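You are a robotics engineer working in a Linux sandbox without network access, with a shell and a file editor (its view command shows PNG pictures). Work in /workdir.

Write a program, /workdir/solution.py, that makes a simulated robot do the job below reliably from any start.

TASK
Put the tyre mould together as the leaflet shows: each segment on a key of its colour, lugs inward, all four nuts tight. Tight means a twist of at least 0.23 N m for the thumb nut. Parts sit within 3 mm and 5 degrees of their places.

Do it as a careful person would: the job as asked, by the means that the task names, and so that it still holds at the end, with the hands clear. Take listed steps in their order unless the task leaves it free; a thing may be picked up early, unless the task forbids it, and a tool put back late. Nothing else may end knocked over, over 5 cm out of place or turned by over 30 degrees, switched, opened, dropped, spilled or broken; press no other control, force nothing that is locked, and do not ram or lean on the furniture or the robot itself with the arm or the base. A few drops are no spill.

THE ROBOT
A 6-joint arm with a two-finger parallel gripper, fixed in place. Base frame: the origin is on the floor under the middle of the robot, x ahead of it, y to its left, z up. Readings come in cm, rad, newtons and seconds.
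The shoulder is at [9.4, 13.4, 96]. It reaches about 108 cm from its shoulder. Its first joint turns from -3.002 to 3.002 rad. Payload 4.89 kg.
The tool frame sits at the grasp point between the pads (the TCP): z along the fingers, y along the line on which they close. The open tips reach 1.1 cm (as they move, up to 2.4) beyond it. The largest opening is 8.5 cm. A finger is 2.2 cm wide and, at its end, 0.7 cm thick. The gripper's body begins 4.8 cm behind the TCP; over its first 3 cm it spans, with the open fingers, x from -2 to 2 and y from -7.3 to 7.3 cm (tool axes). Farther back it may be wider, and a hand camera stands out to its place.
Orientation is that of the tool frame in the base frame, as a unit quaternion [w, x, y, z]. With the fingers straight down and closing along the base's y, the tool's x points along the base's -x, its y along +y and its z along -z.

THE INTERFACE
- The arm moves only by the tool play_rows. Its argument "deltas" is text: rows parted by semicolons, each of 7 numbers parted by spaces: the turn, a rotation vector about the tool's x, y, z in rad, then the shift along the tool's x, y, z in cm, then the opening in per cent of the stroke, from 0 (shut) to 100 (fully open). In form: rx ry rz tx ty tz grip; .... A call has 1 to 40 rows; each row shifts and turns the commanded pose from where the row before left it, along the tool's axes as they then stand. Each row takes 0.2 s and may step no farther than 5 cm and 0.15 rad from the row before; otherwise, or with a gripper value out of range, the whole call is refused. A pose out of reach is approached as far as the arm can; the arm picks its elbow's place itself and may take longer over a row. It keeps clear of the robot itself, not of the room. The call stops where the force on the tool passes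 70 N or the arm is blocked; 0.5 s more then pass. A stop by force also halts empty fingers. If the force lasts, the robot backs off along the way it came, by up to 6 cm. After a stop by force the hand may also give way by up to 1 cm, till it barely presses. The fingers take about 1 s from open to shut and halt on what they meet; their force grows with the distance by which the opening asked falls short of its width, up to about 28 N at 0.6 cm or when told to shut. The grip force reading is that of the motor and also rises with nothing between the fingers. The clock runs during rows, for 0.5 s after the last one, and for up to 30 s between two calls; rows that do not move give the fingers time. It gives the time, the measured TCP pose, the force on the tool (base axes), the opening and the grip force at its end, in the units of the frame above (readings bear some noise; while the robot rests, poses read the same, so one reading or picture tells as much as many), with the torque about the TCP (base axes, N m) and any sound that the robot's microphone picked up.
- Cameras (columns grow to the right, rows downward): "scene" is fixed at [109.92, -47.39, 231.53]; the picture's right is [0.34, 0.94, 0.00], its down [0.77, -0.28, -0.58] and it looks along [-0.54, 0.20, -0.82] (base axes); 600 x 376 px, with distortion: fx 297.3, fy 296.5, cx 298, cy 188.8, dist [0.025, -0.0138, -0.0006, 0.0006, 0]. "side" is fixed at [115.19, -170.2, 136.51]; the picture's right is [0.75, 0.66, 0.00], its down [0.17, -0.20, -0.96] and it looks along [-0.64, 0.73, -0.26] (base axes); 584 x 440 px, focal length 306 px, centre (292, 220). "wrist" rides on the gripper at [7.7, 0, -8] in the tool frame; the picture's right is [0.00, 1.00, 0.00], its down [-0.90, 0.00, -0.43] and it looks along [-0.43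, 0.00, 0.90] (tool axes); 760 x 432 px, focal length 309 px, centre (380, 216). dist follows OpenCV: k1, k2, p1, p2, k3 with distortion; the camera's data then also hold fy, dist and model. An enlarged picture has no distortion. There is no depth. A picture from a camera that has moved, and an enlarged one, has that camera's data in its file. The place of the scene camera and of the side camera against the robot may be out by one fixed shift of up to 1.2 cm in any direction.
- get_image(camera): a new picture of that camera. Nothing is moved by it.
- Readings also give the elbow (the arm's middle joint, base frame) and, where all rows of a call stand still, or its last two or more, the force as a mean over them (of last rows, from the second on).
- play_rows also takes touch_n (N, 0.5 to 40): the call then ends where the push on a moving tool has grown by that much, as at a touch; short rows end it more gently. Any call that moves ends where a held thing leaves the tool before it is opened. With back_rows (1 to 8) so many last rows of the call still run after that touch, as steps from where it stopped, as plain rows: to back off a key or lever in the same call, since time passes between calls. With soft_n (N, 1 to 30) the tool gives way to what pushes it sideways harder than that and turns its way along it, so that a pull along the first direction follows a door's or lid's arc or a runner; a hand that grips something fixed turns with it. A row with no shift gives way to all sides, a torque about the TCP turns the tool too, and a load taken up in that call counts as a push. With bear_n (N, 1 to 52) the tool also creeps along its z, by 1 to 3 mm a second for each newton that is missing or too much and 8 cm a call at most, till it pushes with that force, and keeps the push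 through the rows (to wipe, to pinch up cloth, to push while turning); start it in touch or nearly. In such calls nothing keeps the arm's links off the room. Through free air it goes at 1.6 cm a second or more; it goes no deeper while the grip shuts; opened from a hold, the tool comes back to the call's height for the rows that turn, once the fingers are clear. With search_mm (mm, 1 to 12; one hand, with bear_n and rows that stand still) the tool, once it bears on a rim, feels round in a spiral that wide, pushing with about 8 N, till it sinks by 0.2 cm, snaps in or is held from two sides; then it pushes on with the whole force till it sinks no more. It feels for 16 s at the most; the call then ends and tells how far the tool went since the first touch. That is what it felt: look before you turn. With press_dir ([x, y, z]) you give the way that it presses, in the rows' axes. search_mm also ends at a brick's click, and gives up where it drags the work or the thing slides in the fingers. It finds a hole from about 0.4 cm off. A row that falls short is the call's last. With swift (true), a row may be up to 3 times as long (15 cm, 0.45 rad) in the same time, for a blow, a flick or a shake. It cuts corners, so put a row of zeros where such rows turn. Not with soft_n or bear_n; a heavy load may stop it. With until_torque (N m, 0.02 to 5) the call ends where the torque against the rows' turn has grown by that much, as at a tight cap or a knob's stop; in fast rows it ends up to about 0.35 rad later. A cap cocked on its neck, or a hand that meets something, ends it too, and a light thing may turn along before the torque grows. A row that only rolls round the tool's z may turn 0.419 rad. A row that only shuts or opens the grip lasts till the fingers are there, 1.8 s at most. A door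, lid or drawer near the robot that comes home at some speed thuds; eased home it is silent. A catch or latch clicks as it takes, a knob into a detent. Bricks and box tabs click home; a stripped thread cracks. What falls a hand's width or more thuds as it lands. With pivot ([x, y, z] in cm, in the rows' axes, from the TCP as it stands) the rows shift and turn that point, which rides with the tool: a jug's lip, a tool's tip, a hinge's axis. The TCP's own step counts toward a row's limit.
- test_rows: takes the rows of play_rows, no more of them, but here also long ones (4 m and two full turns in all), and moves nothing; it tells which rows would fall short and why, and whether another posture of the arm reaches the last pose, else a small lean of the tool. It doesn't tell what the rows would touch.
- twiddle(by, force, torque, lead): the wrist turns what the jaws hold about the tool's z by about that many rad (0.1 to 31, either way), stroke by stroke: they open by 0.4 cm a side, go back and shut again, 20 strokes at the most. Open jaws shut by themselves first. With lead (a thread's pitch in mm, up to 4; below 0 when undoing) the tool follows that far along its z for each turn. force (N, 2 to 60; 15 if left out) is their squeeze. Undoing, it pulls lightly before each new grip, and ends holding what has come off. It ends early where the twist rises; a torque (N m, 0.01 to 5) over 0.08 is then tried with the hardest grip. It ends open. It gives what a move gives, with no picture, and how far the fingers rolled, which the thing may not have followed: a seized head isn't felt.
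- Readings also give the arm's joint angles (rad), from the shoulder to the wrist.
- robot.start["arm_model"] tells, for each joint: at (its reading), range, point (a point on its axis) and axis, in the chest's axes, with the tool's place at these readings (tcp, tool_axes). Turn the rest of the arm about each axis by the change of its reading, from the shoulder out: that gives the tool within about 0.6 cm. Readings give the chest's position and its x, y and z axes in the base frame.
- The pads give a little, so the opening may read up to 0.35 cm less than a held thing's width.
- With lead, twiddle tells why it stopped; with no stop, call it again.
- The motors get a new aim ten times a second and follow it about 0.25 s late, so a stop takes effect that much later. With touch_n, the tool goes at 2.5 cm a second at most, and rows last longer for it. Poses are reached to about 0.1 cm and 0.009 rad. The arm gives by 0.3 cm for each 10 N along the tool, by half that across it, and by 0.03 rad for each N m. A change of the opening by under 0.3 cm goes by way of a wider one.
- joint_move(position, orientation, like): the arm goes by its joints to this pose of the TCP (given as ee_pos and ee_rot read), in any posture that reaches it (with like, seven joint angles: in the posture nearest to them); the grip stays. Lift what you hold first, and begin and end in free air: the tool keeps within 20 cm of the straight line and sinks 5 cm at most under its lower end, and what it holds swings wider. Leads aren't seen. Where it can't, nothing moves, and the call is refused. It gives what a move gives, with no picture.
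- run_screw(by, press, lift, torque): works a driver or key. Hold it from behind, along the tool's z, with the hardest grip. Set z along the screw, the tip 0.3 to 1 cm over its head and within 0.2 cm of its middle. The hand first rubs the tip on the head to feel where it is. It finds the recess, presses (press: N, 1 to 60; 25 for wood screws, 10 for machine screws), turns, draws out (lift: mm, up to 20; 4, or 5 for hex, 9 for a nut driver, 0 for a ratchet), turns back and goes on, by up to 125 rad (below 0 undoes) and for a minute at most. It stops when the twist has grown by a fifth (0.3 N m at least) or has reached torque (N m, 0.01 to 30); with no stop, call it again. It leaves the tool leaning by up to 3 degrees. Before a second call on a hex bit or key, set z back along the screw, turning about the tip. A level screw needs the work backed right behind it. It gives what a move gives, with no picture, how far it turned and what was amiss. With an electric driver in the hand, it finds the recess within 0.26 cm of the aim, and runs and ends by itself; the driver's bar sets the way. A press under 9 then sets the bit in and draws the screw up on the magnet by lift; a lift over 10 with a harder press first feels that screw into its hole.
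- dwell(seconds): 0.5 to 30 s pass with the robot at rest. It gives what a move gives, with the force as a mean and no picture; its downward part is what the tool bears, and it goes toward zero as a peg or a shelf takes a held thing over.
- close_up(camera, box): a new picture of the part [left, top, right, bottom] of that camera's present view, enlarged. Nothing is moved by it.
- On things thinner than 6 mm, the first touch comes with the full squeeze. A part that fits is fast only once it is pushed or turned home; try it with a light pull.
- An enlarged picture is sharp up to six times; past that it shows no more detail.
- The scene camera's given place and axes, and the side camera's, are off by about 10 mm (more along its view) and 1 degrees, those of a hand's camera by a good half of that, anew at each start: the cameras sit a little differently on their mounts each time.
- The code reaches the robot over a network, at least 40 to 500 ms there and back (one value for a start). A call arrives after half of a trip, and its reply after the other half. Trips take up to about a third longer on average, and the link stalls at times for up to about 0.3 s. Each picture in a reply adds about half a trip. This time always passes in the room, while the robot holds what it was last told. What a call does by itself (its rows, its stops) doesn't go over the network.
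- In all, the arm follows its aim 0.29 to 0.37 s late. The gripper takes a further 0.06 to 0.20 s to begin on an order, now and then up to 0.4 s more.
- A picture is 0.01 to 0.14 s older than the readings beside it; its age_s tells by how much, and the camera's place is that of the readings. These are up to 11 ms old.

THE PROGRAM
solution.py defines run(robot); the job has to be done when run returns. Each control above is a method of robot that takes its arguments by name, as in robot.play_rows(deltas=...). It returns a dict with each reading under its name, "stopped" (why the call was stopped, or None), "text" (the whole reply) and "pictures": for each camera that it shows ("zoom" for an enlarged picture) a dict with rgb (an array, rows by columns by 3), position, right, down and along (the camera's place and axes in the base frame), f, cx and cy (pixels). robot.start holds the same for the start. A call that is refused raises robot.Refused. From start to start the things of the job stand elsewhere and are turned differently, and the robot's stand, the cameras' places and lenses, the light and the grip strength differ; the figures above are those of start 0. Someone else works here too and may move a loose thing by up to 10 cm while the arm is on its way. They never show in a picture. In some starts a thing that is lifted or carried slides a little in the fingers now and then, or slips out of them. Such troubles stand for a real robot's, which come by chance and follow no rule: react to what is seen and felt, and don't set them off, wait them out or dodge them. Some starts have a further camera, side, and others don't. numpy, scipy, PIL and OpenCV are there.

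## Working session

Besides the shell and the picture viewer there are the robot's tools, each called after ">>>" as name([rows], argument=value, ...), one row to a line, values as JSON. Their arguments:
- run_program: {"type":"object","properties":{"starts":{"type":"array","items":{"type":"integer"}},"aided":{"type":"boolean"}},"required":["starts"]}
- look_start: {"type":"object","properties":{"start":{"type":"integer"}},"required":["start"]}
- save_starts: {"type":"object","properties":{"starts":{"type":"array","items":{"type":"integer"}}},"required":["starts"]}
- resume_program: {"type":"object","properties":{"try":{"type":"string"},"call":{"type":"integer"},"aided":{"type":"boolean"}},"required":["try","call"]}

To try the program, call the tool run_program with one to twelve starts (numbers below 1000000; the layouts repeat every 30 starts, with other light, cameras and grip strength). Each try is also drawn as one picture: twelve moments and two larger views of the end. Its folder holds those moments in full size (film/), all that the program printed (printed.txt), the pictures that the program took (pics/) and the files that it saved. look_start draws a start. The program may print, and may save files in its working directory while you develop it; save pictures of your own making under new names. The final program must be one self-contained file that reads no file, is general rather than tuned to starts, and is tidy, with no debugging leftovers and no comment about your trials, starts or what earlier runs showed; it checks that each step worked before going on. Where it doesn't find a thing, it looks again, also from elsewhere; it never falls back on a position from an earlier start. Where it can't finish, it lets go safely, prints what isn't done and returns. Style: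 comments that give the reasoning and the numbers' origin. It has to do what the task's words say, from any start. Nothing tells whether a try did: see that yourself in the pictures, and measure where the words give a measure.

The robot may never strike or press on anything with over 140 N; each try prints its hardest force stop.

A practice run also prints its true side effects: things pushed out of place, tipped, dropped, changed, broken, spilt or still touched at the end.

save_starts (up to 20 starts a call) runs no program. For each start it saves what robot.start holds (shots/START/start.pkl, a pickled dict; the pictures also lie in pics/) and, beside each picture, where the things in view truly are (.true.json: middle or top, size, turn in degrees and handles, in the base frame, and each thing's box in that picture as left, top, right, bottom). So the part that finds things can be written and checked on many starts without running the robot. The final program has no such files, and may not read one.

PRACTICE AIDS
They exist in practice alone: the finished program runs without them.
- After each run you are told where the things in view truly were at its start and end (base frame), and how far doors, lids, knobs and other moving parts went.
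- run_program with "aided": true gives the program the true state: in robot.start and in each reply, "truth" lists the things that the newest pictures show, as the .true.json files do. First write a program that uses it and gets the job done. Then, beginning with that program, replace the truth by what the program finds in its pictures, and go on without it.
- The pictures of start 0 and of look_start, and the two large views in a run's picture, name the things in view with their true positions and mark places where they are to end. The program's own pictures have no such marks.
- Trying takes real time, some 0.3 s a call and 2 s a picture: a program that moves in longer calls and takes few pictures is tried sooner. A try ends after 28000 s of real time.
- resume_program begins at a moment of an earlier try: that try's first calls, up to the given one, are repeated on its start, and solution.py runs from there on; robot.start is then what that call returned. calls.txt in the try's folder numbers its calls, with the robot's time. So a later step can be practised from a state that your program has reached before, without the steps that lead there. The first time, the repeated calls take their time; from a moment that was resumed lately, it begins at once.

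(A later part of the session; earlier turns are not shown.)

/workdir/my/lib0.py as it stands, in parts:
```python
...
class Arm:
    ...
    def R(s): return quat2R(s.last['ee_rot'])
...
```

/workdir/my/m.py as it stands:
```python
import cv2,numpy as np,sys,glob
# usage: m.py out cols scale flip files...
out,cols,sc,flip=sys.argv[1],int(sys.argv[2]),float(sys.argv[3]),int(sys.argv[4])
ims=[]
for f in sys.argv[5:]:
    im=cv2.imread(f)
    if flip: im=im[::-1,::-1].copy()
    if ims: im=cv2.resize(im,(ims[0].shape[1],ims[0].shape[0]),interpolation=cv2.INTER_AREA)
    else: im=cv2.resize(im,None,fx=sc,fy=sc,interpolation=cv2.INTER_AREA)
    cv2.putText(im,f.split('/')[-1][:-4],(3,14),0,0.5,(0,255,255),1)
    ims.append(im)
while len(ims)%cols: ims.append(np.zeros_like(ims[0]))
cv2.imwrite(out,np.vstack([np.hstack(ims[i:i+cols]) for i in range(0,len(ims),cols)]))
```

```bash
cd /workdir; d=$(ls -d runs/* | tail -1); echo $d; cat $d/printed.txt | cut -c1-300 | grep -v -E '^(chest|elbow|joint|ee_rot|finger|gripper)'
```

```text
runs/007_start1
long mode 0 1.6 [0.23 0.03 0.12] [-6.  4.  1.] None
  dither2 3.1 [ 0.06 -0.02  0.14] [-4. -0. -1.] None
  dither6 5.3 [0.08 0.03 0.05] [-4. -0. -1.] None
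long mode 1 8.8 [ 0.09  0.   -0.  ] [-2. -1.  1.] None
  down1 10.4 [ 0.06 -0.04  0.05] [-2. -1.  1.] None
  down1 12.0 [ 0.09 -0.03  0.07] [-2. -1.  1.] None
  down1 13.7 [0.   0.05 0.09] [-2. -1.  1.] None
long mode 2 17.1 [-0.04  0.01  0.09] [ 2. -4. -0.] None
  down.3 18.8 [-0.01 -0.   -0.02] [ 2. -4. -0.] None
  down.3 20.4 [-0.01  0.01 -0.02] [ 2. -4. -0.] None
  down.3 22.1 [-0.02  0.01  0.08] [ 2. -4. -0.] None
long mode 0 24.3 [ 0.02 -0.09  0.03] [0. 0. 1.] None
  dither2 25.8 [ 0.02 -0.06  0.03] [-4. -1.  1.] None
  dither6 28.0 [0.09 0.04 0.04] [-4. -1.  1.] None
long mode 1 30.4 [-0.14  0.12 -0.01] [ 3. -3. -1.] None
  down1 32.1 [-0.06  0.06  0.06] [ 3. -3. -1.] None
  down1 33.7 [0.03 0.15 0.11] [ 3. -3. -1.] None
  down1 35.3 [-0.02  0.09  0.08] [ 2. -6. -1.] None
long mode 2 38.3 [0.   0.11 0.01] [-3. -4. -1.] None
  down.3 40.0 [-0.02  0.1  -0.03] [-3. -4. -1.] None
  down.3 41.6 [0.05 0.02 0.06] [-3. -4. -1.] None
  down.3 43.2 [0.04 0.03 0.03] [-3. -4. -1.] None
long mode 0 45.0 [ 0.08 -0.04  0.27] [0. 3. 5.] None
  dither2 46.4 [ 0.06 -0.07  0.16] [ 3. -0.  3.] None
  dither6 48.7 [ 0.03 -0.08  0.07] [ 3. -0.  3.] None
long mode 1 51.9 [ 0.02 -0.03  0.14] [0. 0. 3.] None
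  down1 53.5 [ 0.03 -0.05  0.08] [-1.  2.  3.] None
  down1 55.2 [-0.   -0.05  0.01] [-1.  2.  3.] None
  down1 56.9 [0.09 0.04 0.1 ] [-1.  2.  3.] None
long mode 2 59.3 [0.07 0.02 0.12] [ 1. -4.  1.] None
  down.3 61.0 [-0.02  0.09  0.11] [ 1. -4.  1.] None
  down.3 62.6 [-0.07  0.    0.21] [ 1. -4.  1.] None
  down.3 64.3 [ 0.01 -0.06  0.23] [ 1. -4.  1.] None
x 67.9 [-0.06 -0.04  0.05] [ 4.  2. -0.] None
swift 70.5 [ 0.04 -0.48 -0.05] [2. 4. 1.] None
after 72.6 [-0.02 -0.42 -0.05] [2. 4. 1.] None
swift 74.9 [-0.09 -0.04  0.14] [ 4. -2.  2.] None
after 76.1 [-0.1  -0.03  0.14] [-0. -4.  4.] None
6.542407274246216
above 78.3 [-0.1  -0.06  0.14] [-4.  4.  4.] None
touch 81.0 [-0.08  0.    2.19] [-2.  0.  4.] stopped in row 4: the force on the tool changed by as much as was asked; the commanded pose now lies on the row's line, as far along as the tool got
t: 81.0
ee_pos: [61.92, 21.0, 77.19]
wrist_force: [-0.1, 0.0, 1.0]
ft_torque: [-0.04, 0.01, -0.01]
stopped in row 4: the force on the tool changed by as much as was asked; the commanded pose now lies on the row's line, as far along as the tool got
[62.0, 20.96, 77.18] [0.6, 0.4, -0.8]
[61.96, 21.0, 78.17] [0.6, 0.4, -0.3]
[61.94, 21.02, 78.18] [-0.3, 0.1, -0.3]
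t: 87.4
ee_pos: [61.93, 21.04, 77.21]
wrist_force: [0.2, 0.1, 0.7]
ft_torque: [-0.01, 0.01, -0.01]
stopped in row 8: the force on the tool changed by as much as was asked; the commanded pose now lies on the row's line, as far along as the tool got
[61.99, 21.09, 77.17] [-1.1, 0.2, 5.0]
[61.99, 21.09, 77.17] [-3.3, -0.9, 9.5]
[62.09, 21.03, 78.82] [1.2, 0.2, -0.5]
t: 94.2
ee_pos: [62.09, 21.03, 77.17]
wrist_force: [-0.6, -0.4, 6.5]
mean force: [-0.11, -0.05, 1.31]
ft_torque: [-0.06, 0.01, -0.01]
[62.09, 21.03, 77.17] [-1.8, -0.5, 6.0]
[62.17, 20.99, 78.87] [0.2, -0.2, -0.1]
```

```bash
cd /workdir; cat > my/ext.py <<'E'
import json,numpy as np,pickle
from scipy.spatial.transform import Rotation as Rot
P=[]
for s in range(30):
    seen={}
    for c in ('scene','wrist','side'):
        for x in json.load(open(f'shots/{s}/pics/000_{c}.true.json'))['things']:
            seen[(x['name'],tuple(x['centre']))]=x
    T=list(seen.values())
    bed=np.array([x for x in T if x['name']=='keyed bed'][0]['centre'][:2])
    st=pickle.load(open(f'shots/{s}/start.pkl','rb')); q=st['ee_rot']; R=Rot.from_quat([*q[1:],q[0]]).as_matrix(); w=st['pictures']['wrist']
    print(s,len(T),'cam',(R.T@(w['position']-st['ee_pos'])).round(1),(R.T@w['along']).round(2),[ (x['name'][:8],x['tilt']) for x in T if x['tilt']>=20])
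    for x in T:
        c=np.array(x['centre'][:2]); d=c-bed
        P.append((np.hypot(*(c-[6,0])),np.degrees(np.arctan2(c[1],c[0]-6)),(d[1]-d[0])/2**.5,(d[1]+d[0])/2**.5,s,x['name']))
A=np.array([p[:4] for p in P]); print(A.min(0),A.max(0))
for p in sorted(P)[-14:]+sorted(P)[:4]: print(np.round(p[:4],1),p[4:])
E
python3 my/ext.py
```

```text
0 16 cam [ 7.7  0.1 -8.1] [-0.43 -0.    0.9 ] []
1 16 cam [ 7.7 -0.  -8.1] [-0.43 -0.    0.9 ] []
2 16 cam [ 7.7 -0.  -8. ] [-0.43  0.    0.9 ] []
3 16 cam [ 7.8  0.  -8. ] [-0.43 -0.    0.9 ] [('distance', 90)]
4 16 cam [ 7.7  0.1 -8. ] [-0.43  0.    0.9 ] []
5 16 cam [ 7.5  0.  -7.8] [-0.43  0.    0.9 ] []
6 16 cam [ 7.7  0.  -8. ] [-0.43 -0.    0.9 ] [('distance', 65)]
7 16 cam [ 7.7  0.1 -8.1] [-0.43 -0.    0.9 ] []
8 16 cam [ 7.7 -0.1 -8.1] [-0.43 -0.    0.9 ] []
9 16 cam [ 7.9  0.1 -7.9] [-0.43 -0.    0.9 ] [('distance', 90)]
10 16 cam [ 7.6 -0.  -8.1] [-0.43 -0.    0.9 ] []
11 16 cam [ 7.8 -0.  -8.1] [-0.43  0.    0.9 ] []
12 16 cam [ 7.7 -0.1 -8.1] [-0.43  0.    0.9 ] []
13 16 cam [ 7.7 -0.1 -8.1] [-0.43 -0.    0.9 ] [('distance', 90)]
14 16 cam [ 7.7 -0.  -8.1] [-0.43 -0.    0.9 ] []
15 16 cam [ 7.6  0.  -8.1] [-0.43  0.    0.9 ] []
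16 16 cam [ 7.7 -0.  -8. ] [-0.43  0.    0.9 ] []
17 16 cam [ 7.8 -0.1 -8. ] [-0.43 -0.    0.9 ] [('distance', 55)]
18 16 cam [ 7.6  0.  -8. ] [-0.43 -0.    0.9 ] []
19 16 cam [ 7.8  0.  -8. ] [-0.43 -0.    0.9 ] []
20 16 cam [ 7.7 -0.  -8.1] [-0.43 -0.    0.9 ] []
21 16 cam [ 7.7  0.  -8.1] [-0.43  0.    0.9 ] [('coarse t', 91)]
22 16 cam [ 7.7  0.  -8.1] [-0.43 -0.    0.9 ] []
23 16 cam [ 7.7  0.1 -8.1] [-0.43 -0.    0.9 ] []
24 16 cam [ 7.7 -0.1 -8. ] [-0.43 -0.    0.9 ] []
25 16 cam [ 7.7 -0.  -8. ] [-0.43  0.    0.9 ] []
26 16 cam [ 7.8 -0.  -8.1] [-0.43  0.    0.9 ] [('distance', 55)]
27 16 cam [ 7.7 -0.  -8.1] [-0.43  0.    0.9 ] []
28 16 cam [ 7.7  0.  -8. ] [-0.43 -0.    0.9 ] []
29 16 cam [ 7.7  0.  -8.1] [-0.43  0.    0.9 ] [('coarse t', 90), ('fine tre', 91), ('distance', 90)]
[ 33.16217725 -13.92694223 -51.47737367 -27.36503243] [ 95.18455757 101.1276946   56.78067453  25.38513344]
[86.  44.7  5.3 15.2] (23, 'distance bush')
[ 86.3  17.3 -34.4   5.7] (23, 'closing ring')
[ 86.3  17.3 -34.4   5.7] (23, 'lower sidewall plate')
[86.4 66.3 27.4 16.2] (19, 'distance bush')
[87.9 61.4 20.6 18.6] (16, 'distance bush')
[88.3 73.8 39.  12.9] (14, 'upper sidewall plate')
[88.5 84.8 47.4 -2.8] (26, 'distance bush')
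[88.6 86.6 54.5 -4.5] (2, 'coarse tread segment')
[89.2 77.4 43.5  9.5] (16, 'upper sidewall plate')
[89.2 51.   5.1 18. ] (2, 'distance bush')
[90.4 73.1 33.4  8.9] (26, 'upper sidewall plate')
[ 90.4   4.  -48.6   2.5] (0, 'fine tread segment')
[90.5 75.4 41.8 13.8] (19, 'upper sidewall plate')
[95.2 71.6 38.3 14.4] (2, 'upper sidewall plate')
[ 33.2  37.5  -9.3 -17.2] (22, 'fine tread segment')
[ 33.2  53.4  15.9 -18.3] (9, 'bead core')
[ 33.3  60.3   9.5 -18.7] (29, 'coarse tread segment')
[ 34.9  46.    6.4 -15.9] (10, 'distance bush')
```

```bash
mkdir -p /workdir/src; cd /workdir; cat > src/a_geom.py <<'E'
import cv2
import numpy as np
from scipy import ndimage
from scipy.spatial.transform import Rotation

# ----------------------------------------------------------------------------------------
# Geometry. Lengths are cm, angles rad; a pose is a 4 x 4 matrix.
# ----------------------------------------------------------------------------------------
X, Y, Z = np.eye(3)
FINGERS_DOWN = np.diag([-1.0, 1.0, -1.0])


def rot(vector):
    return Rotation.from_rotvec(vector).as_matrix()


def rotvec(R):
    return Rotation.from_matrix(R).as_rotvec()


def pose(position=(0, 0, 0), R=np.eye(3)):
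    T = np.eye(4)
    T[:3, :3], T[:3, 3] = R, position
    return T


def inv(T):
    return pose(-T[:3, :3].T @ T[:3, 3], T[:3, :3].T)


def apply(T, points):
    return np.asarray(points) @ T[:3, :3].T + T[:3, 3]


def shifted(T, by):
    return pose(T[:3, 3] + by, T[:3, :3])


def norm(v):
    return np.linalg.norm(v, axis=-1)


def unit(v):
    return v / np.maximum(norm(v), 1e-9)[..., None]


def heading(angle):
    return np.stack([np.cos(angle), np.sin(angle), 0 * angle], -1)


def azimuth(v):
    return np.arctan2(v[..., 1], v[..., 0])


def wrap(angle, period=2 * np.pi):
    return (angle + period / 2) % period - period / 2


def swing(a, b):
    """Rotation vector of the shortest turn from unit vector a to unit vector b."""
    axis = np.cross(a, b)
    return unit(axis) * np.arctan2(norm(axis), a @ b)


def tilt(T):
    """Angle between a pose's z and the vertical."""
    return np.arccos(np.clip(T[2, 2], -1, 1))


def hand(yaw, pitch=0.0):
    """Tool axes: fingers down, then pitched toward the heading 'yaw', away from the camera."""
    return rot(yaw * Z) @ FINGERS_DOWN @ rot(-pitch * Y)


def fingertip(gap):
    """How far the tips reach past the TCP: they swing on 5.75 cm links, from 1.1 to 2.4 cm."""
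    return np.sqrt(5.75 ** 2 - (gap / 2 - 0.55) ** 2) - 3.32
E
cat > src/b_arm.py <<'E'


# ----------------------------------------------------------------------------------------
# The arm
# ----------------------------------------------------------------------------------------
STROKE = 8.5
# Link lengths, from the points in the robot's arm_model.
UPPER_ARM, FOREARM, SIDE_OFFSET, WRIST_LINK, WRIST_TO_TCP = 42.5, 39.2, 13.4, 10.0, 24.2


class Arm:
    """Turns poses into rows. Rows are relative to the commanded pose, so that is tracked here."""

    def __init__(self, robot):
        self.robot = robot
        self.reading = robot.start
        self.aim = self.pose
        self.gap = STROKE
        self.base = np.array(robot.start["chest position"]) + robot.start["arm_model"]["point"][0]

    @property
    def pose(self):
        w, x, y, z = self.reading["ee_rot"]
        return pose(self.reading["ee_pos"], Rotation.from_quat([x, y, z, w]).as_matrix())

    def joints(self, T):
        """First and last joint angle, the share of the arm's length in use, and the wrist's bend."""
        z = T[:3, 2]
        wrist = T[:3, 3] - WRIST_TO_TCP * z - self.base
        first = azimuth(wrist) - np.arcsin(min(1.0, SIDE_OFFSET / norm(wrist[:2])))
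        across = heading(first + np.pi / 2)
        outward = unit(np.cross(z, across))
        stretch = norm(wrist - WRIST_LINK * outward - SIDE_OFFSET * across) / (UPPER_ARM + FOREARM)
        last = np.arctan2(T[:3, 1] @ outward, -T[:3, 0] @ outward)
        return first, last, stretch, norm(np.cross(z, across))

    def reaches(self, T):
        """True if T lies inside the last joint's range and clear of the arm's singular postures."""
        _, last, stretch, bend = self.joints(T)
        return abs(last) < 2.85 and 0.25 < stretch < 0.99 and bend > 0.45

    def lean_and_yaw(self, T):
        """Splits an orientation so that blending two of them never crosses the last joint's stop."""
        lean = swing(-Z, T[:3, 2])
        yaw = azimuth(-(rot(-lean) @ T[:3, 0]))
        first, last = self.joints(T)[:2]
        return np.append(lean, first - last + wrap(yaw - first + last))

    def path(self, goals, step, turn):
        """Poses along straight lines through the goals, at most a step and a turn apart."""
        poses, start = [], self.aim
        for goal in goals:
            a, b = self.lean_and_yaw(start), self.lean_and_yaw(goal)
            angle = norm(b[:3] - a[:3]) + abs(b[3] - a[3])
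            count = int(max(norm(goal[:3, 3] - start[:3, 3]) / step, angle / turn)) + 1
            for share in np.arange(1, count + 1) / count:
                c = a + share * (b - a)
                poses.append(pose(start[:3, 3] + share * (goal[:3, 3] - start[:3, 3]), rot(c[:3]) @ hand(c[3])))
            start = goal
        return poses

    def play(self, poses, **options):
        """Plays one row a pose. Returns why the arm stopped short, or None."""
        for first in range(0, len(poses), 40):
            chunk = [self.aim] + poses[first:first + 40]
            steps = [inv(a) @ b for a, b in zip(chunk, chunk[1:])]
            grip = 100 * np.clip(self.gap / STROKE, 0, 1)
            rows = [" ".join("%.5f" % v for v in (*rotvec(s[:3, :3]), *s[:3, 3], grip)) for s in steps]
            self.reading = self.robot.play_rows(deltas="; ".join(rows), **options)
            self.aim = chunk[-1]
            if self.reading["stopped"]:
                self.aim = self.pose
                return self.reading["stopped"]
        return None

    def move(self, *goals, step=4.8, turn=0.145, **options):
        return self.play(self.path(goals, step, turn), **options)

    def grip(self, gap):
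        self.gap = gap
        self.play([self.aim])
        return self.reading["finger_gap"]
E
cat > src/t_collect.py <<'E'

import pickle,time
CAMP=np.array([7.7,0,-8.])
def viewpose(target,yaw,pitch,dist,up=0.2):
    R=hand(yaw,pitch)
    d=R@rot(up*Y)@np.array([-.43,0,.903])
    return pose(np.array(target)-dist*d-R@CAMP,R)
def snap(robot,a,P=None,k=1):
    if k==1: r=robot.get_image(camera='wrist'); p=r['pictures']['wrist']
    else:
        c=inv(a.pose@pose(CAMP,np.array([[0,1,0],[-.903,0,-.43],[-.43,0,.903]]).T))
        q=apply(c,P); u,v=380+309.3*q[0]/q[2],216+309.3*q[1]/q[2]; w,h=760/k,432/k
        u=np.clip(u,w/2,760-w/2); v=np.clip(v,h/2,432-h/2)
        r=robot.close_up(camera='wrist',box=[int(u-w/2),int(v-h/2),int(u+w/2),int(v+h/2)]); p=r['pictures']['zoom']
    p=dict(p); p['truth']=r.get('truth'); p['gap']=a.reading['finger_gap']; p['tool']=a.pose
    return p
def run(robot):
    t0=time.time()
    a=Arm(robot); out={'cal':[],'survey':[]}
    bed=np.array([t for t in robot.start['truth'] if t['name']=='keyed bed'][0]['centre'])-[0,0,2.8]
    az=azimuth(bed-a.base)
    for dy,pitch,dist in ((-1.7,0,25),(0,-0.3,28),(0,0.55,28),(1.7,0,25)):
        T=viewpose(bed,az+dy,pitch,dist,0.1)
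        s=a.move(T,T,step=12,turn=0.4,swift=True); print(a.reaches(T),np.round(a.joints(T),2),a.reading['joint angles'],s,(a.pose-T)[:3,3].round(2),a.reading['t'])
        out['cal'].append(snap(robot,a,bed,1.4))
    a.gap=0
    for r,da,pitch in [(42,d,-0.25) for d in (0.8,0.27,-0.27,-0.8)]+[(66,d,-0.3) for d in (-0.8,-0.27,0.27,0.8)]:
        R=hand(az+da,pitch); c=a.base+r*heading(az+da); c[2]=110
        T=pose(c-R@CAMP,R)
        s=a.move(T,T,step=12,turn=0.4,swift=True); print(a.reaches(T),np.round(a.joints(T),2),a.reading['joint angles'],s,(a.pose-T)[:3,3].round(2),a.reading['t'])
        out['survey'].append(snap(robot,a))
    pickle.dump(out,open('data.pkl','wb'))
    print('real',t0,time.time()-t0)
E
cat src/a_geom.py src/b_arm.py src/t_collect.py > solution.py
```

```text
(no output)
```

>>> run_program(starts=[0,29], aided=true)

```text
start 0: the program ran to its end; ended at 22 s after 24 calls; force stops 0; side effects: none; picture: runs/008_start0/film.png
truly, at the start (base frame, cm): keyed bed middle [60.1, 38.9, 78.4], turned -45.0 degrees; lower sidewall plate middle [88.4, 18.7, 75.9], turned -45.0 degrees; bead core middle [49.9, 63.1, 75.9], turned 132.0 degrees; closing ring middle [88.4, 18.7, 76.0], turned -45.0 degrees; upper sidewall plate middle [41.0, 74.9, 76.6], turned 42.0 degrees; coarse tread segment middle [18.2, 70.1, 76.2], turned 3.0 degrees; fine tread segment middle [68.8, 12.5, 77.0], turned 74.0 degrees; coarse tread segment middle [41.2, 51.0, 77.0], turned -27.0 degrees; fine tread segment middle [82.6, 4.9, 77.0], turned -45.0 degrees; coarse tread segment middle [21.6, 50.7, 76.7], turned -174.0 degrees; fine tread segment middle [81.6, -6.0, 76.7], turned 139.0 degrees; coarse tread segment middle [29.8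, 43.4, 76.8], turned -136.0 degrees; fine tread segment middle [96.2, 6.3, 76.2], turned -123.0 degrees; distance bush middle [58.5, 59.0, 77.0], turned -98.0 degrees; distance bush middle [58.1, 67.2, 76.2], turned 114.0 degrees; distance bush middle [28.5, 64.7, 77.0], turned -7.0 degrees
truly, at the end (base frame, cm): keyed bed middle [60.1, 38.9, 78.4], turned -45.0 degrees; lower sidewall plate middle [88.4, 18.7, 75.9], turned -45.0 degrees; bead core middle [49.9, 63.1, 75.9], turned 132.0 degrees; closing ring middle [88.4, 18.7, 76.0], turned -45.0 degrees; upper sidewall plate middle [41.0, 74.9, 76.6], turned 42.0 degrees; coarse tread segment middle [18.2, 70.1, 76.2], turned 3.0 degrees; fine tread segment middle [68.8, 12.5, 77.0], turned 74.0 degrees; coarse tread segment middle [41.2, 51.0, 77.0], turned -27.0 degrees; fine tread segment middle [82.6, 4.9, 77.0], turned -45.0 degrees; coarse tread segment middle [21.6, 50.7, 76.7], turned -174.0 degrees; fine tread segment middle [81.6, -6.0, 76.7], turned 139.0 degrees; coarse tread segment middle [29.8, 43.4, 76.8], turned -136.0 degrees; fine tread segment middle [96.2, 6.3, 76.2], turned -123.0 degrees; distance bush middle [58.5, 59.0, 77.0], turned -98.0 degrees; distance bush middle [58.1, 67.2, 76.2], turned 114.0 degrees; distance bush middle [28.5, 64.7, 77.0], turned -7.0 degrees
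True [0.43 1.51 0.72 1.  ] [0.426, 0.51, 0.0, 1.536, 2.042, 1.573, 1.501] None [ 0.44 -0.29 -0.14] 1.7
True [ 0.45 -0.17  0.87  1.  ] [0.449, 0.733, 0.0, 1.042, 1.478, 1.62, -0.168] None [ 0.05 -0.02 -0.04] 3.8
True [ 0.31 -0.27  0.41  0.99] [0.309, 0.206, 0.0, 2.295, 3.028, 1.405, -0.267] None [-0.12  0.16  0.23] 5.4
True [ 0.41 -1.91  0.72  1.  ] [0.41, 0.506, 0.0, 1.538, 2.04, 1.571, -1.913] None [ 0.06  0.06 -0.09] 7.6
True [ 1.17 -0.25  0.63  1.  ] [1.168, 0.113, 0.0, 1.778, 1.648, 1.634, -0.25] None [ 0.01 -0.12 -0.3 ] 9.5
True [ 0.64 -0.25  0.63  1.  ] [0.644, 0.134, 0.0, 1.751, 1.641, 1.628, -0.239] None [ 0.54  0.69 -0.19] 11.2
True [ 0.1  -0.25  0.63  1.  ] [0.103, 0.136, 0.0, 1.749, 1.639, 1.632, -0.243] None [ 0.78  0.2  -0.22] 12.8
True [-0.43 -0.25  0.63  1.  ] [-0.431, 0.113, 0.0, 1.765, 1.634, 1.628, -0.244] None [ 0.11 -0.02  0.16] 14.3
True [-0.35 -0.16  0.9   1.  ] [-0.347, 0.749, 0.0, 0.84, 1.293, 1.623, -0.162] None [ 0.67 -0.18  0.23] 15.9
True [ 0.18 -0.16  0.9   1.  ] [0.18, 0.737, 0.0, 0.867, 1.307, 1.623, -0.166] None [ 0.29 -0.02  0.09] 17.6
True [ 0.72 -0.16  0.9   1.  ] [0.714, 0.738, 0.0, 0.874, 1.316, 1.621, -0.173] None [ 0.61 -0.11 -0.35] 19.5
True [ 1.25 -0.16  0.9   1.  ] [1.251, 0.726, 0.0, 0.88, 1.307, 1.621, -0.164] None [-0.03 -0.1   0.25] 21.4
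real 1797927726.6118126 26.346116065979004

start 29: the program ran to its end; ended at 32 s after 24 calls; force stops 0; side effects: none; picture: runs/008_start29/film.png
truly, at the start (base frame, cm): keyed bed middle [42.4, 35.4, 78.4], turned -45.0 degrees; lower sidewall plate middle [71.7, 16.0, 75.9], turned -43.0 degrees; bead core middle [20.4, 44.1, 75.9], turned 28.0 degrees; closing ring middle [71.7, 16.0, 76.0], turned -43.0 degrees; upper sidewall plate middle [28.0, 69.6, 76.4], turned 121.0 degrees; coarse tread segment middle [2.7, 60.0, 76.9], turned -8.0 degrees; fine tread segment middle [59.3, 8.6, 77.0], turned -43.0 degrees; coarse tread segment middle [-0.7, 50.6, 76.2], turned -43.0 degrees; fine tread segment middle [57.1, 26.8, 77.0], turned -98.0 degrees; coarse tread segment middle [22.5, 28.9, 75.6], turned 33.0 degrees; fine tread segment middle [51.1, 7.2, 77.0], turned 114.0 degrees; coarse tread segment middle [10.2, 47.4, 77.0], turned -45.0 degrees; fine tread segment middle [58.9, -7.0, 75.6], turned 131.0 degrees; distance bush middle [59.4, 44.4, 76.2], turned -19.0 degrees; distance bush middle [29.0, 29.2, 74.8], turned 70.0 degrees; distance bush middle [8.9, 40.5, 76.2], turned -86.0 degrees
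truly, at the end (base frame, cm): keyed bed middle [42.4, 35.4, 78.4], turned -45.0 degrees; lower sidewall plate middle [71.7, 16.0, 75.9], turned -43.0 degrees; bead core middle [20.4, 44.1, 75.9], turned 28.0 degrees; closing ring middle [71.7, 16.0, 76.0], turned -43.0 degrees; upper sidewall plate middle [28.0, 69.6, 76.4], turned 121.0 degrees; coarse tread segment middle [2.7, 60.0, 76.9], turned -8.0 degrees; fine tread segment middle [59.3, 8.6, 77.0], turned -43.0 degrees; coarse tread segment middle [-0.7, 50.6, 76.2], turned -43.0 degrees; fine tread segment middle [57.1, 26.8, 77.0], turned -98.0 degrees; coarse tread segment middle [22.5, 28.9, 75.6], turned 33.0 degrees; fine tread segment middle [51.1, 7.2, 77.0], turned 114.0 degrees; coarse tread segment middle [10.2, 47.4, 77.0], turned -45.0 degrees; fine tread segment middle [58.9, -7.0, 75.6], turned 131.0 degrees; distance bush middle [59.4, 44.4, 76.2], turned -19.0 degrees; distance bush middle [29.0, 29.2, 74.8], turned 70.0 degrees; distance bush middle [8.9, 40.5, 76.2], turned -86.0 degrees
True [0.52 1.45 0.53 1.  ] [0.52, 0.161, 0.0, 2.021, 2.182, 1.569, 1.45] None [-0.14 -0.05  0.18] 1.7
True [ 0.55 -0.21  0.68  1.  ] [0.553, 0.36, 0.0, 1.634, 1.7, 1.635, -0.208] None [0.03 0.08 0.05] 4.7
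False [ 0.25 -0.45  0.22  0.97] [0.267, -0.194, 0.0, 2.704, 3.0, 1.314, -0.436] None [-0.07  0.38 -0.21] 7.1
True [ 0.49 -1.98  0.53  1.  ] [0.49, 0.168, 0.0, 2.019, 2.189, 1.567, -1.983] None [ 0.03  0.05 -0.06] 10.3
True [ 1.32 -0.25  0.63  1.  ] [1.312, 0.096, 0.0, 1.775, 1.63, 1.637, -0.25] None [ 0.24 -0.53  0.5 ] 12.9
True [ 0.79 -0.25  0.63  1.  ] [0.777, 0.101, 0.0, 1.77, 1.628, 1.632, -0.257] None [ 0.23 -0.55  0.48] 15.6
True [ 0.25 -0.25  0.63  1.  ] [0.253, 0.12, 0.0, 1.763, 1.637, 1.63, -0.241] None [ 0.17  0.3  -0.03] 18.0
True [-0.28 -0.25  0.63  1.  ] [-0.279, 0.106, 0.0, 1.773, 1.635, 1.632, -0.243] None [-0.21  0.21  0.11] 20.5
True [-0.2  -0.16  0.9   1.  ] [-0.202, 0.728, 0.0, 0.89, 1.321, 1.623, -0.168] None [-0.01 -0.14 -0.31] 22.8
True [ 0.33 -0.16  0.9   1.  ] [0.326, 0.719, 0.0, 0.902, 1.325, 1.623, -0.166] None [-0.19 -0.29 -0.2 ] 25.6
True [ 0.87 -0.16  0.9   1.  ] [0.869, 0.73, 0.0, 0.894, 1.325, 1.621, -0.166] None [-0.03 -0.01 -0.42] 28.4
True [ 1.4  -0.16  0.9   1.  ] [1.4, 0.726, 0.0, 0.895, 1.321, 1.625, -0.162] None [ 0.01 -0.18 -0.26] 31.2
real 1797927726.6099632 30.990347623825073
```

```bash
cd /workdir; for d in $(ls -d runs/* | tail -2); do echo $d; ls $d; tail -1 $d/printed.txt; done; cat $d/printed.txt | cut -c1-300; python3 my/m.py my/a.png 3 0.8 0 $d/pics/*zoom.png $(ls $d/pics/*wrist.png | tail -8)
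```

```text
runs/008_start0
calls.txt
data.pkl
film
film.png
pics
printed.txt
solution.py
real 1797927726.6118126 26.346116065979004
runs/008_start29
calls.txt
data.pkl
film
film.png
pics
printed.txt
solution.py
real 1797927726.6099632 30.990347623825073
True [0.52 1.45 0.53 1.  ] [0.52, 0.161, 0.0, 2.021, 2.182, 1.569, 1.45] None [-0.14 -0.05  0.18] 1.7
True [ 0.55 -0.21  0.68  1.  ] [0.553, 0.36, 0.0, 1.634, 1.7, 1.635, -0.208] None [0.03 0.08 0.05] 4.7
False [ 0.25 -0.45  0.22  0.97] [0.267, -0.194, 0.0, 2.704, 3.0, 1.314, -0.436] None [-0.07  0.38 -0.21] 7.1
True [ 0.49 -1.98  0.53  1.  ] [0.49, 0.168, 0.0, 2.019, 2.189, 1.567, -1.983] None [ 0.03  0.05 -0.06] 10.3
True [ 1.32 -0.25  0.63  1.  ] [1.312, 0.096, 0.0, 1.775, 1.63, 1.637, -0.25] None [ 0.24 -0.53  0.5 ] 12.9
True [ 0.79 -0.25  0.63  1.  ] [0.777, 0.101, 0.0, 1.77, 1.628, 1.632, -0.257] None [ 0.23 -0.55  0.48] 15.6
True [ 0.25 -0.25  0.63  1.  ] [0.253, 0.12, 0.0, 1.763, 1.637, 1.63, -0.241] None [ 0.17  0.3  -0.03] 18.0
True [-0.28 -0.25  0.63  1.  ] [-0.279, 0.106, 0.0, 1.773, 1.635, 1.632, -0.243] None [-0.21  0.21  0.11] 20.5
True [-0.2  -0.16  0.9   1.  ] [-0.202, 0.728, 0.0, 0.89, 1.321, 1.623, -0.168] None [-0.01 -0.14 -0.31] 22.8
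True [ 0.33 -0.16  0.9   1.  ] [0.326, 0.719, 0.0, 0.902, 1.325, 1.623, -0.166] None [-0.19 -0.29 -0.2 ] 25.6
True [ 0.87 -0.16  0.9   1.  ] [0.869, 0.73, 0.0, 0.894, 1.325, 1.621, -0.166] None [-0.03 -0.01 -0.42] 28.4
True [ 1.4  -0.16  0.9   1.  ] [1.4, 0.726, 0.0, 0.895, 1.321, 1.625, -0.162] None [ 0.01 -0.18 -0.26] 31.2
real 1797927726.6099632 30.990347623825073
```

View /workdir/my/a.png

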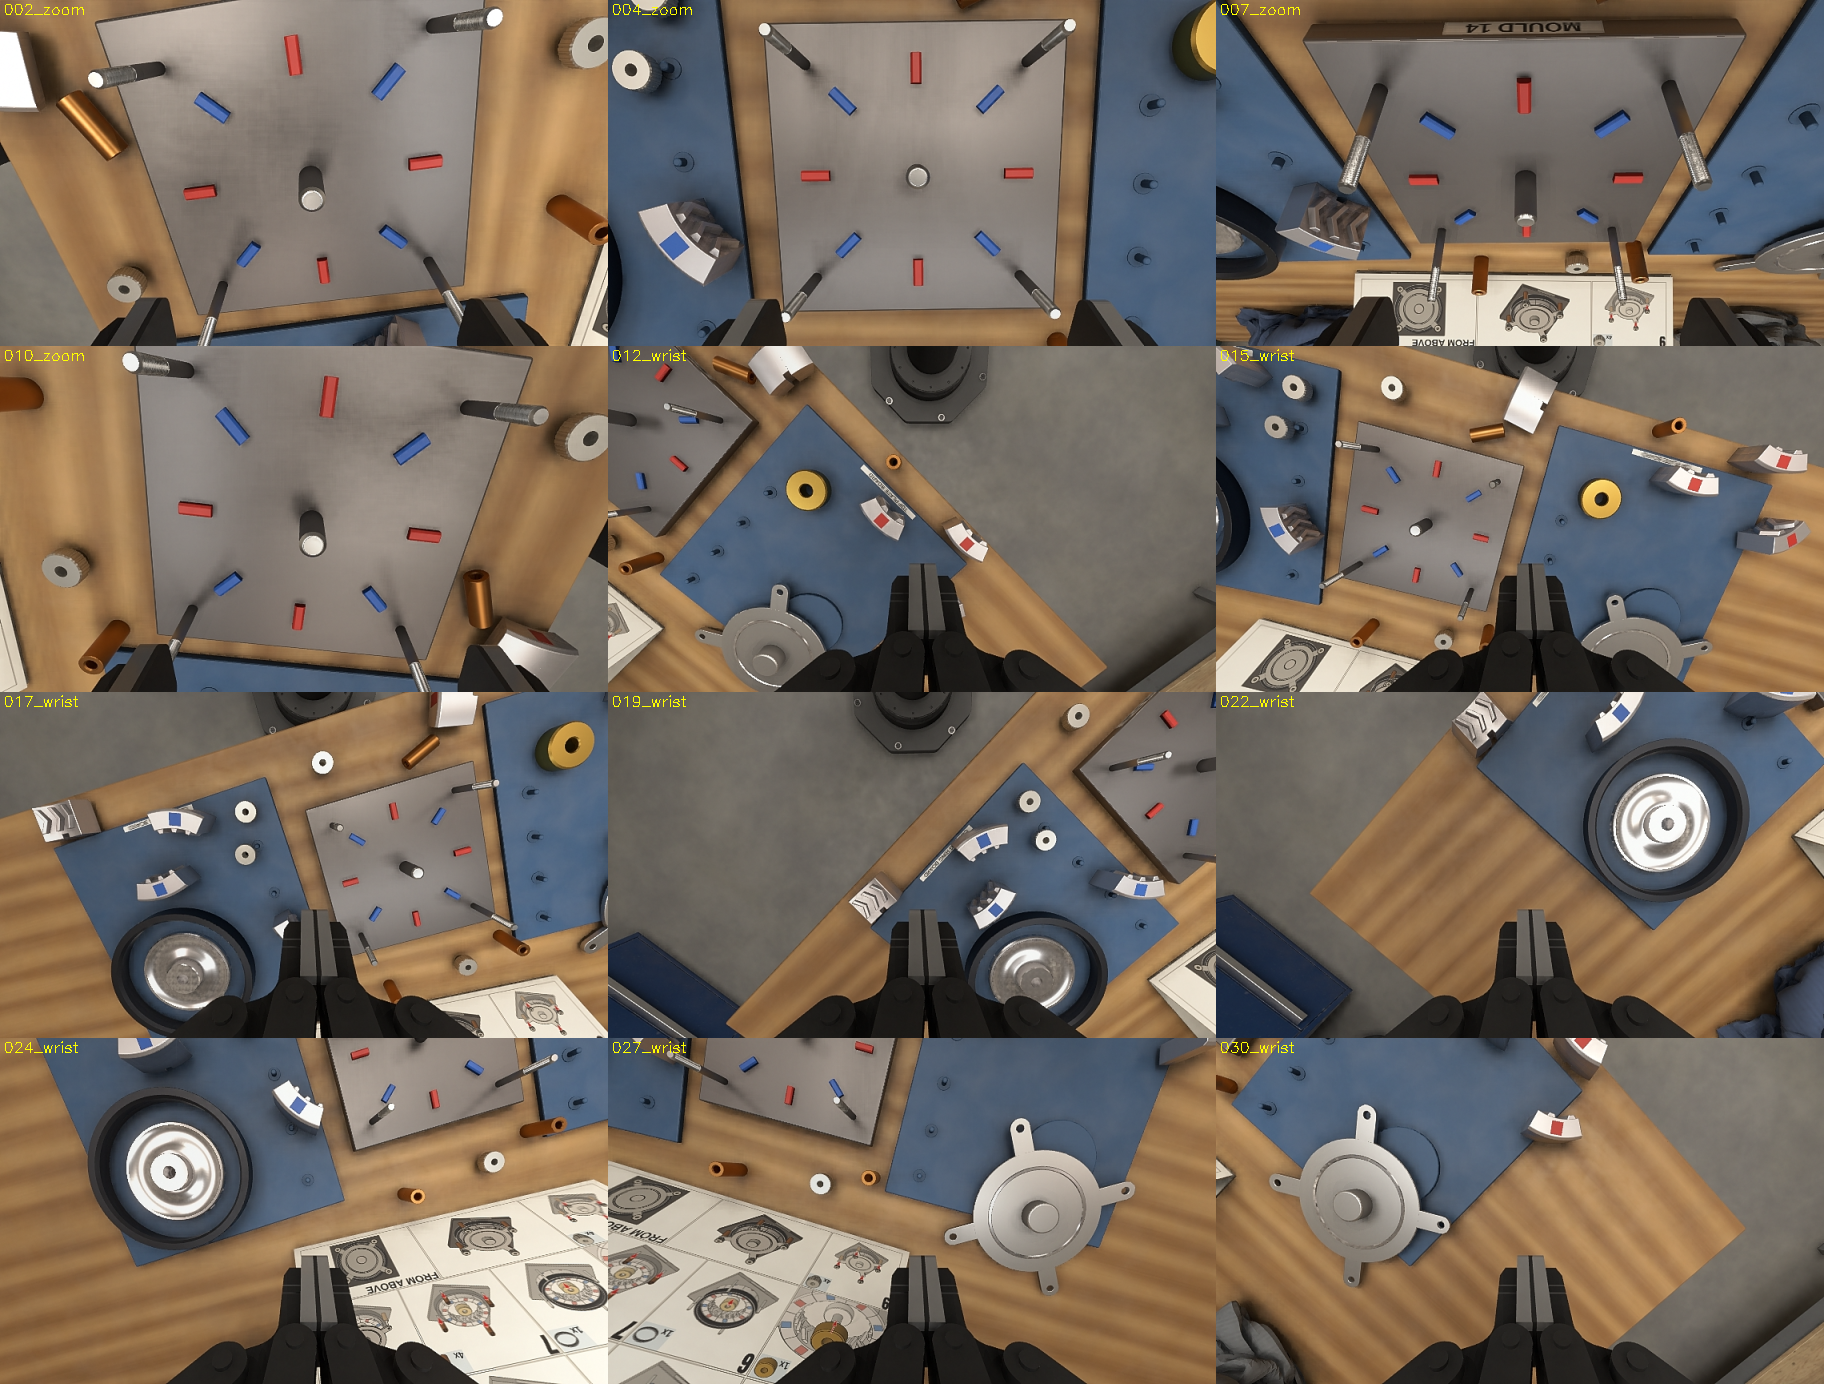

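```bash
cd /workdir; python3 - <<'E'
s=open('src/t_collect.py').read()
i=s.index('    for dy,pitch,dist'); j=s.index("    pickle.dump")
s=s[:i]+'''    for dy,pitch,dist in ((-1.7,0,25),(0,-0.35,28),(0.9,0.35,27),(1.9,0,25)):
        T=viewpose(bed,az+dy,pitch,dist,0.1)
        s=a.move(T,T,step=12,turn=0.4,swift=True)
        if s or not a.reaches(T): print(s,a.joints(T))
        out['cal'].append(snap(robot,a,bed,1.4))
    fw=heading(np.pi/4); lf=heading(3*np.pi/4)
    for u,w in ((14,-21),(40,-21),(40,5),(14,5),(-12,5),(-38,5),(-38,-21),(-12,-21)):
        R=hand(np.pi/4,-0.25); c=bed+u*lf+w*fw; c[2]=110
        T=pose(c-R@CAMP,R)
        while not a.reaches(T): T=shifted(T,-heading(azimuth(c-a.base)))
        s=a.move(T,T,step=12,turn=0.4,swift=True)
        if s: print(s)
        out['survey'].append(snap(robot,a))
'''+s[j:]
open('src/t_collect.py','w').write(s)
E
cat src/a_geom.py src/b_arm.py src/t_collect.py > solution.py
```

```text
(no output)
```

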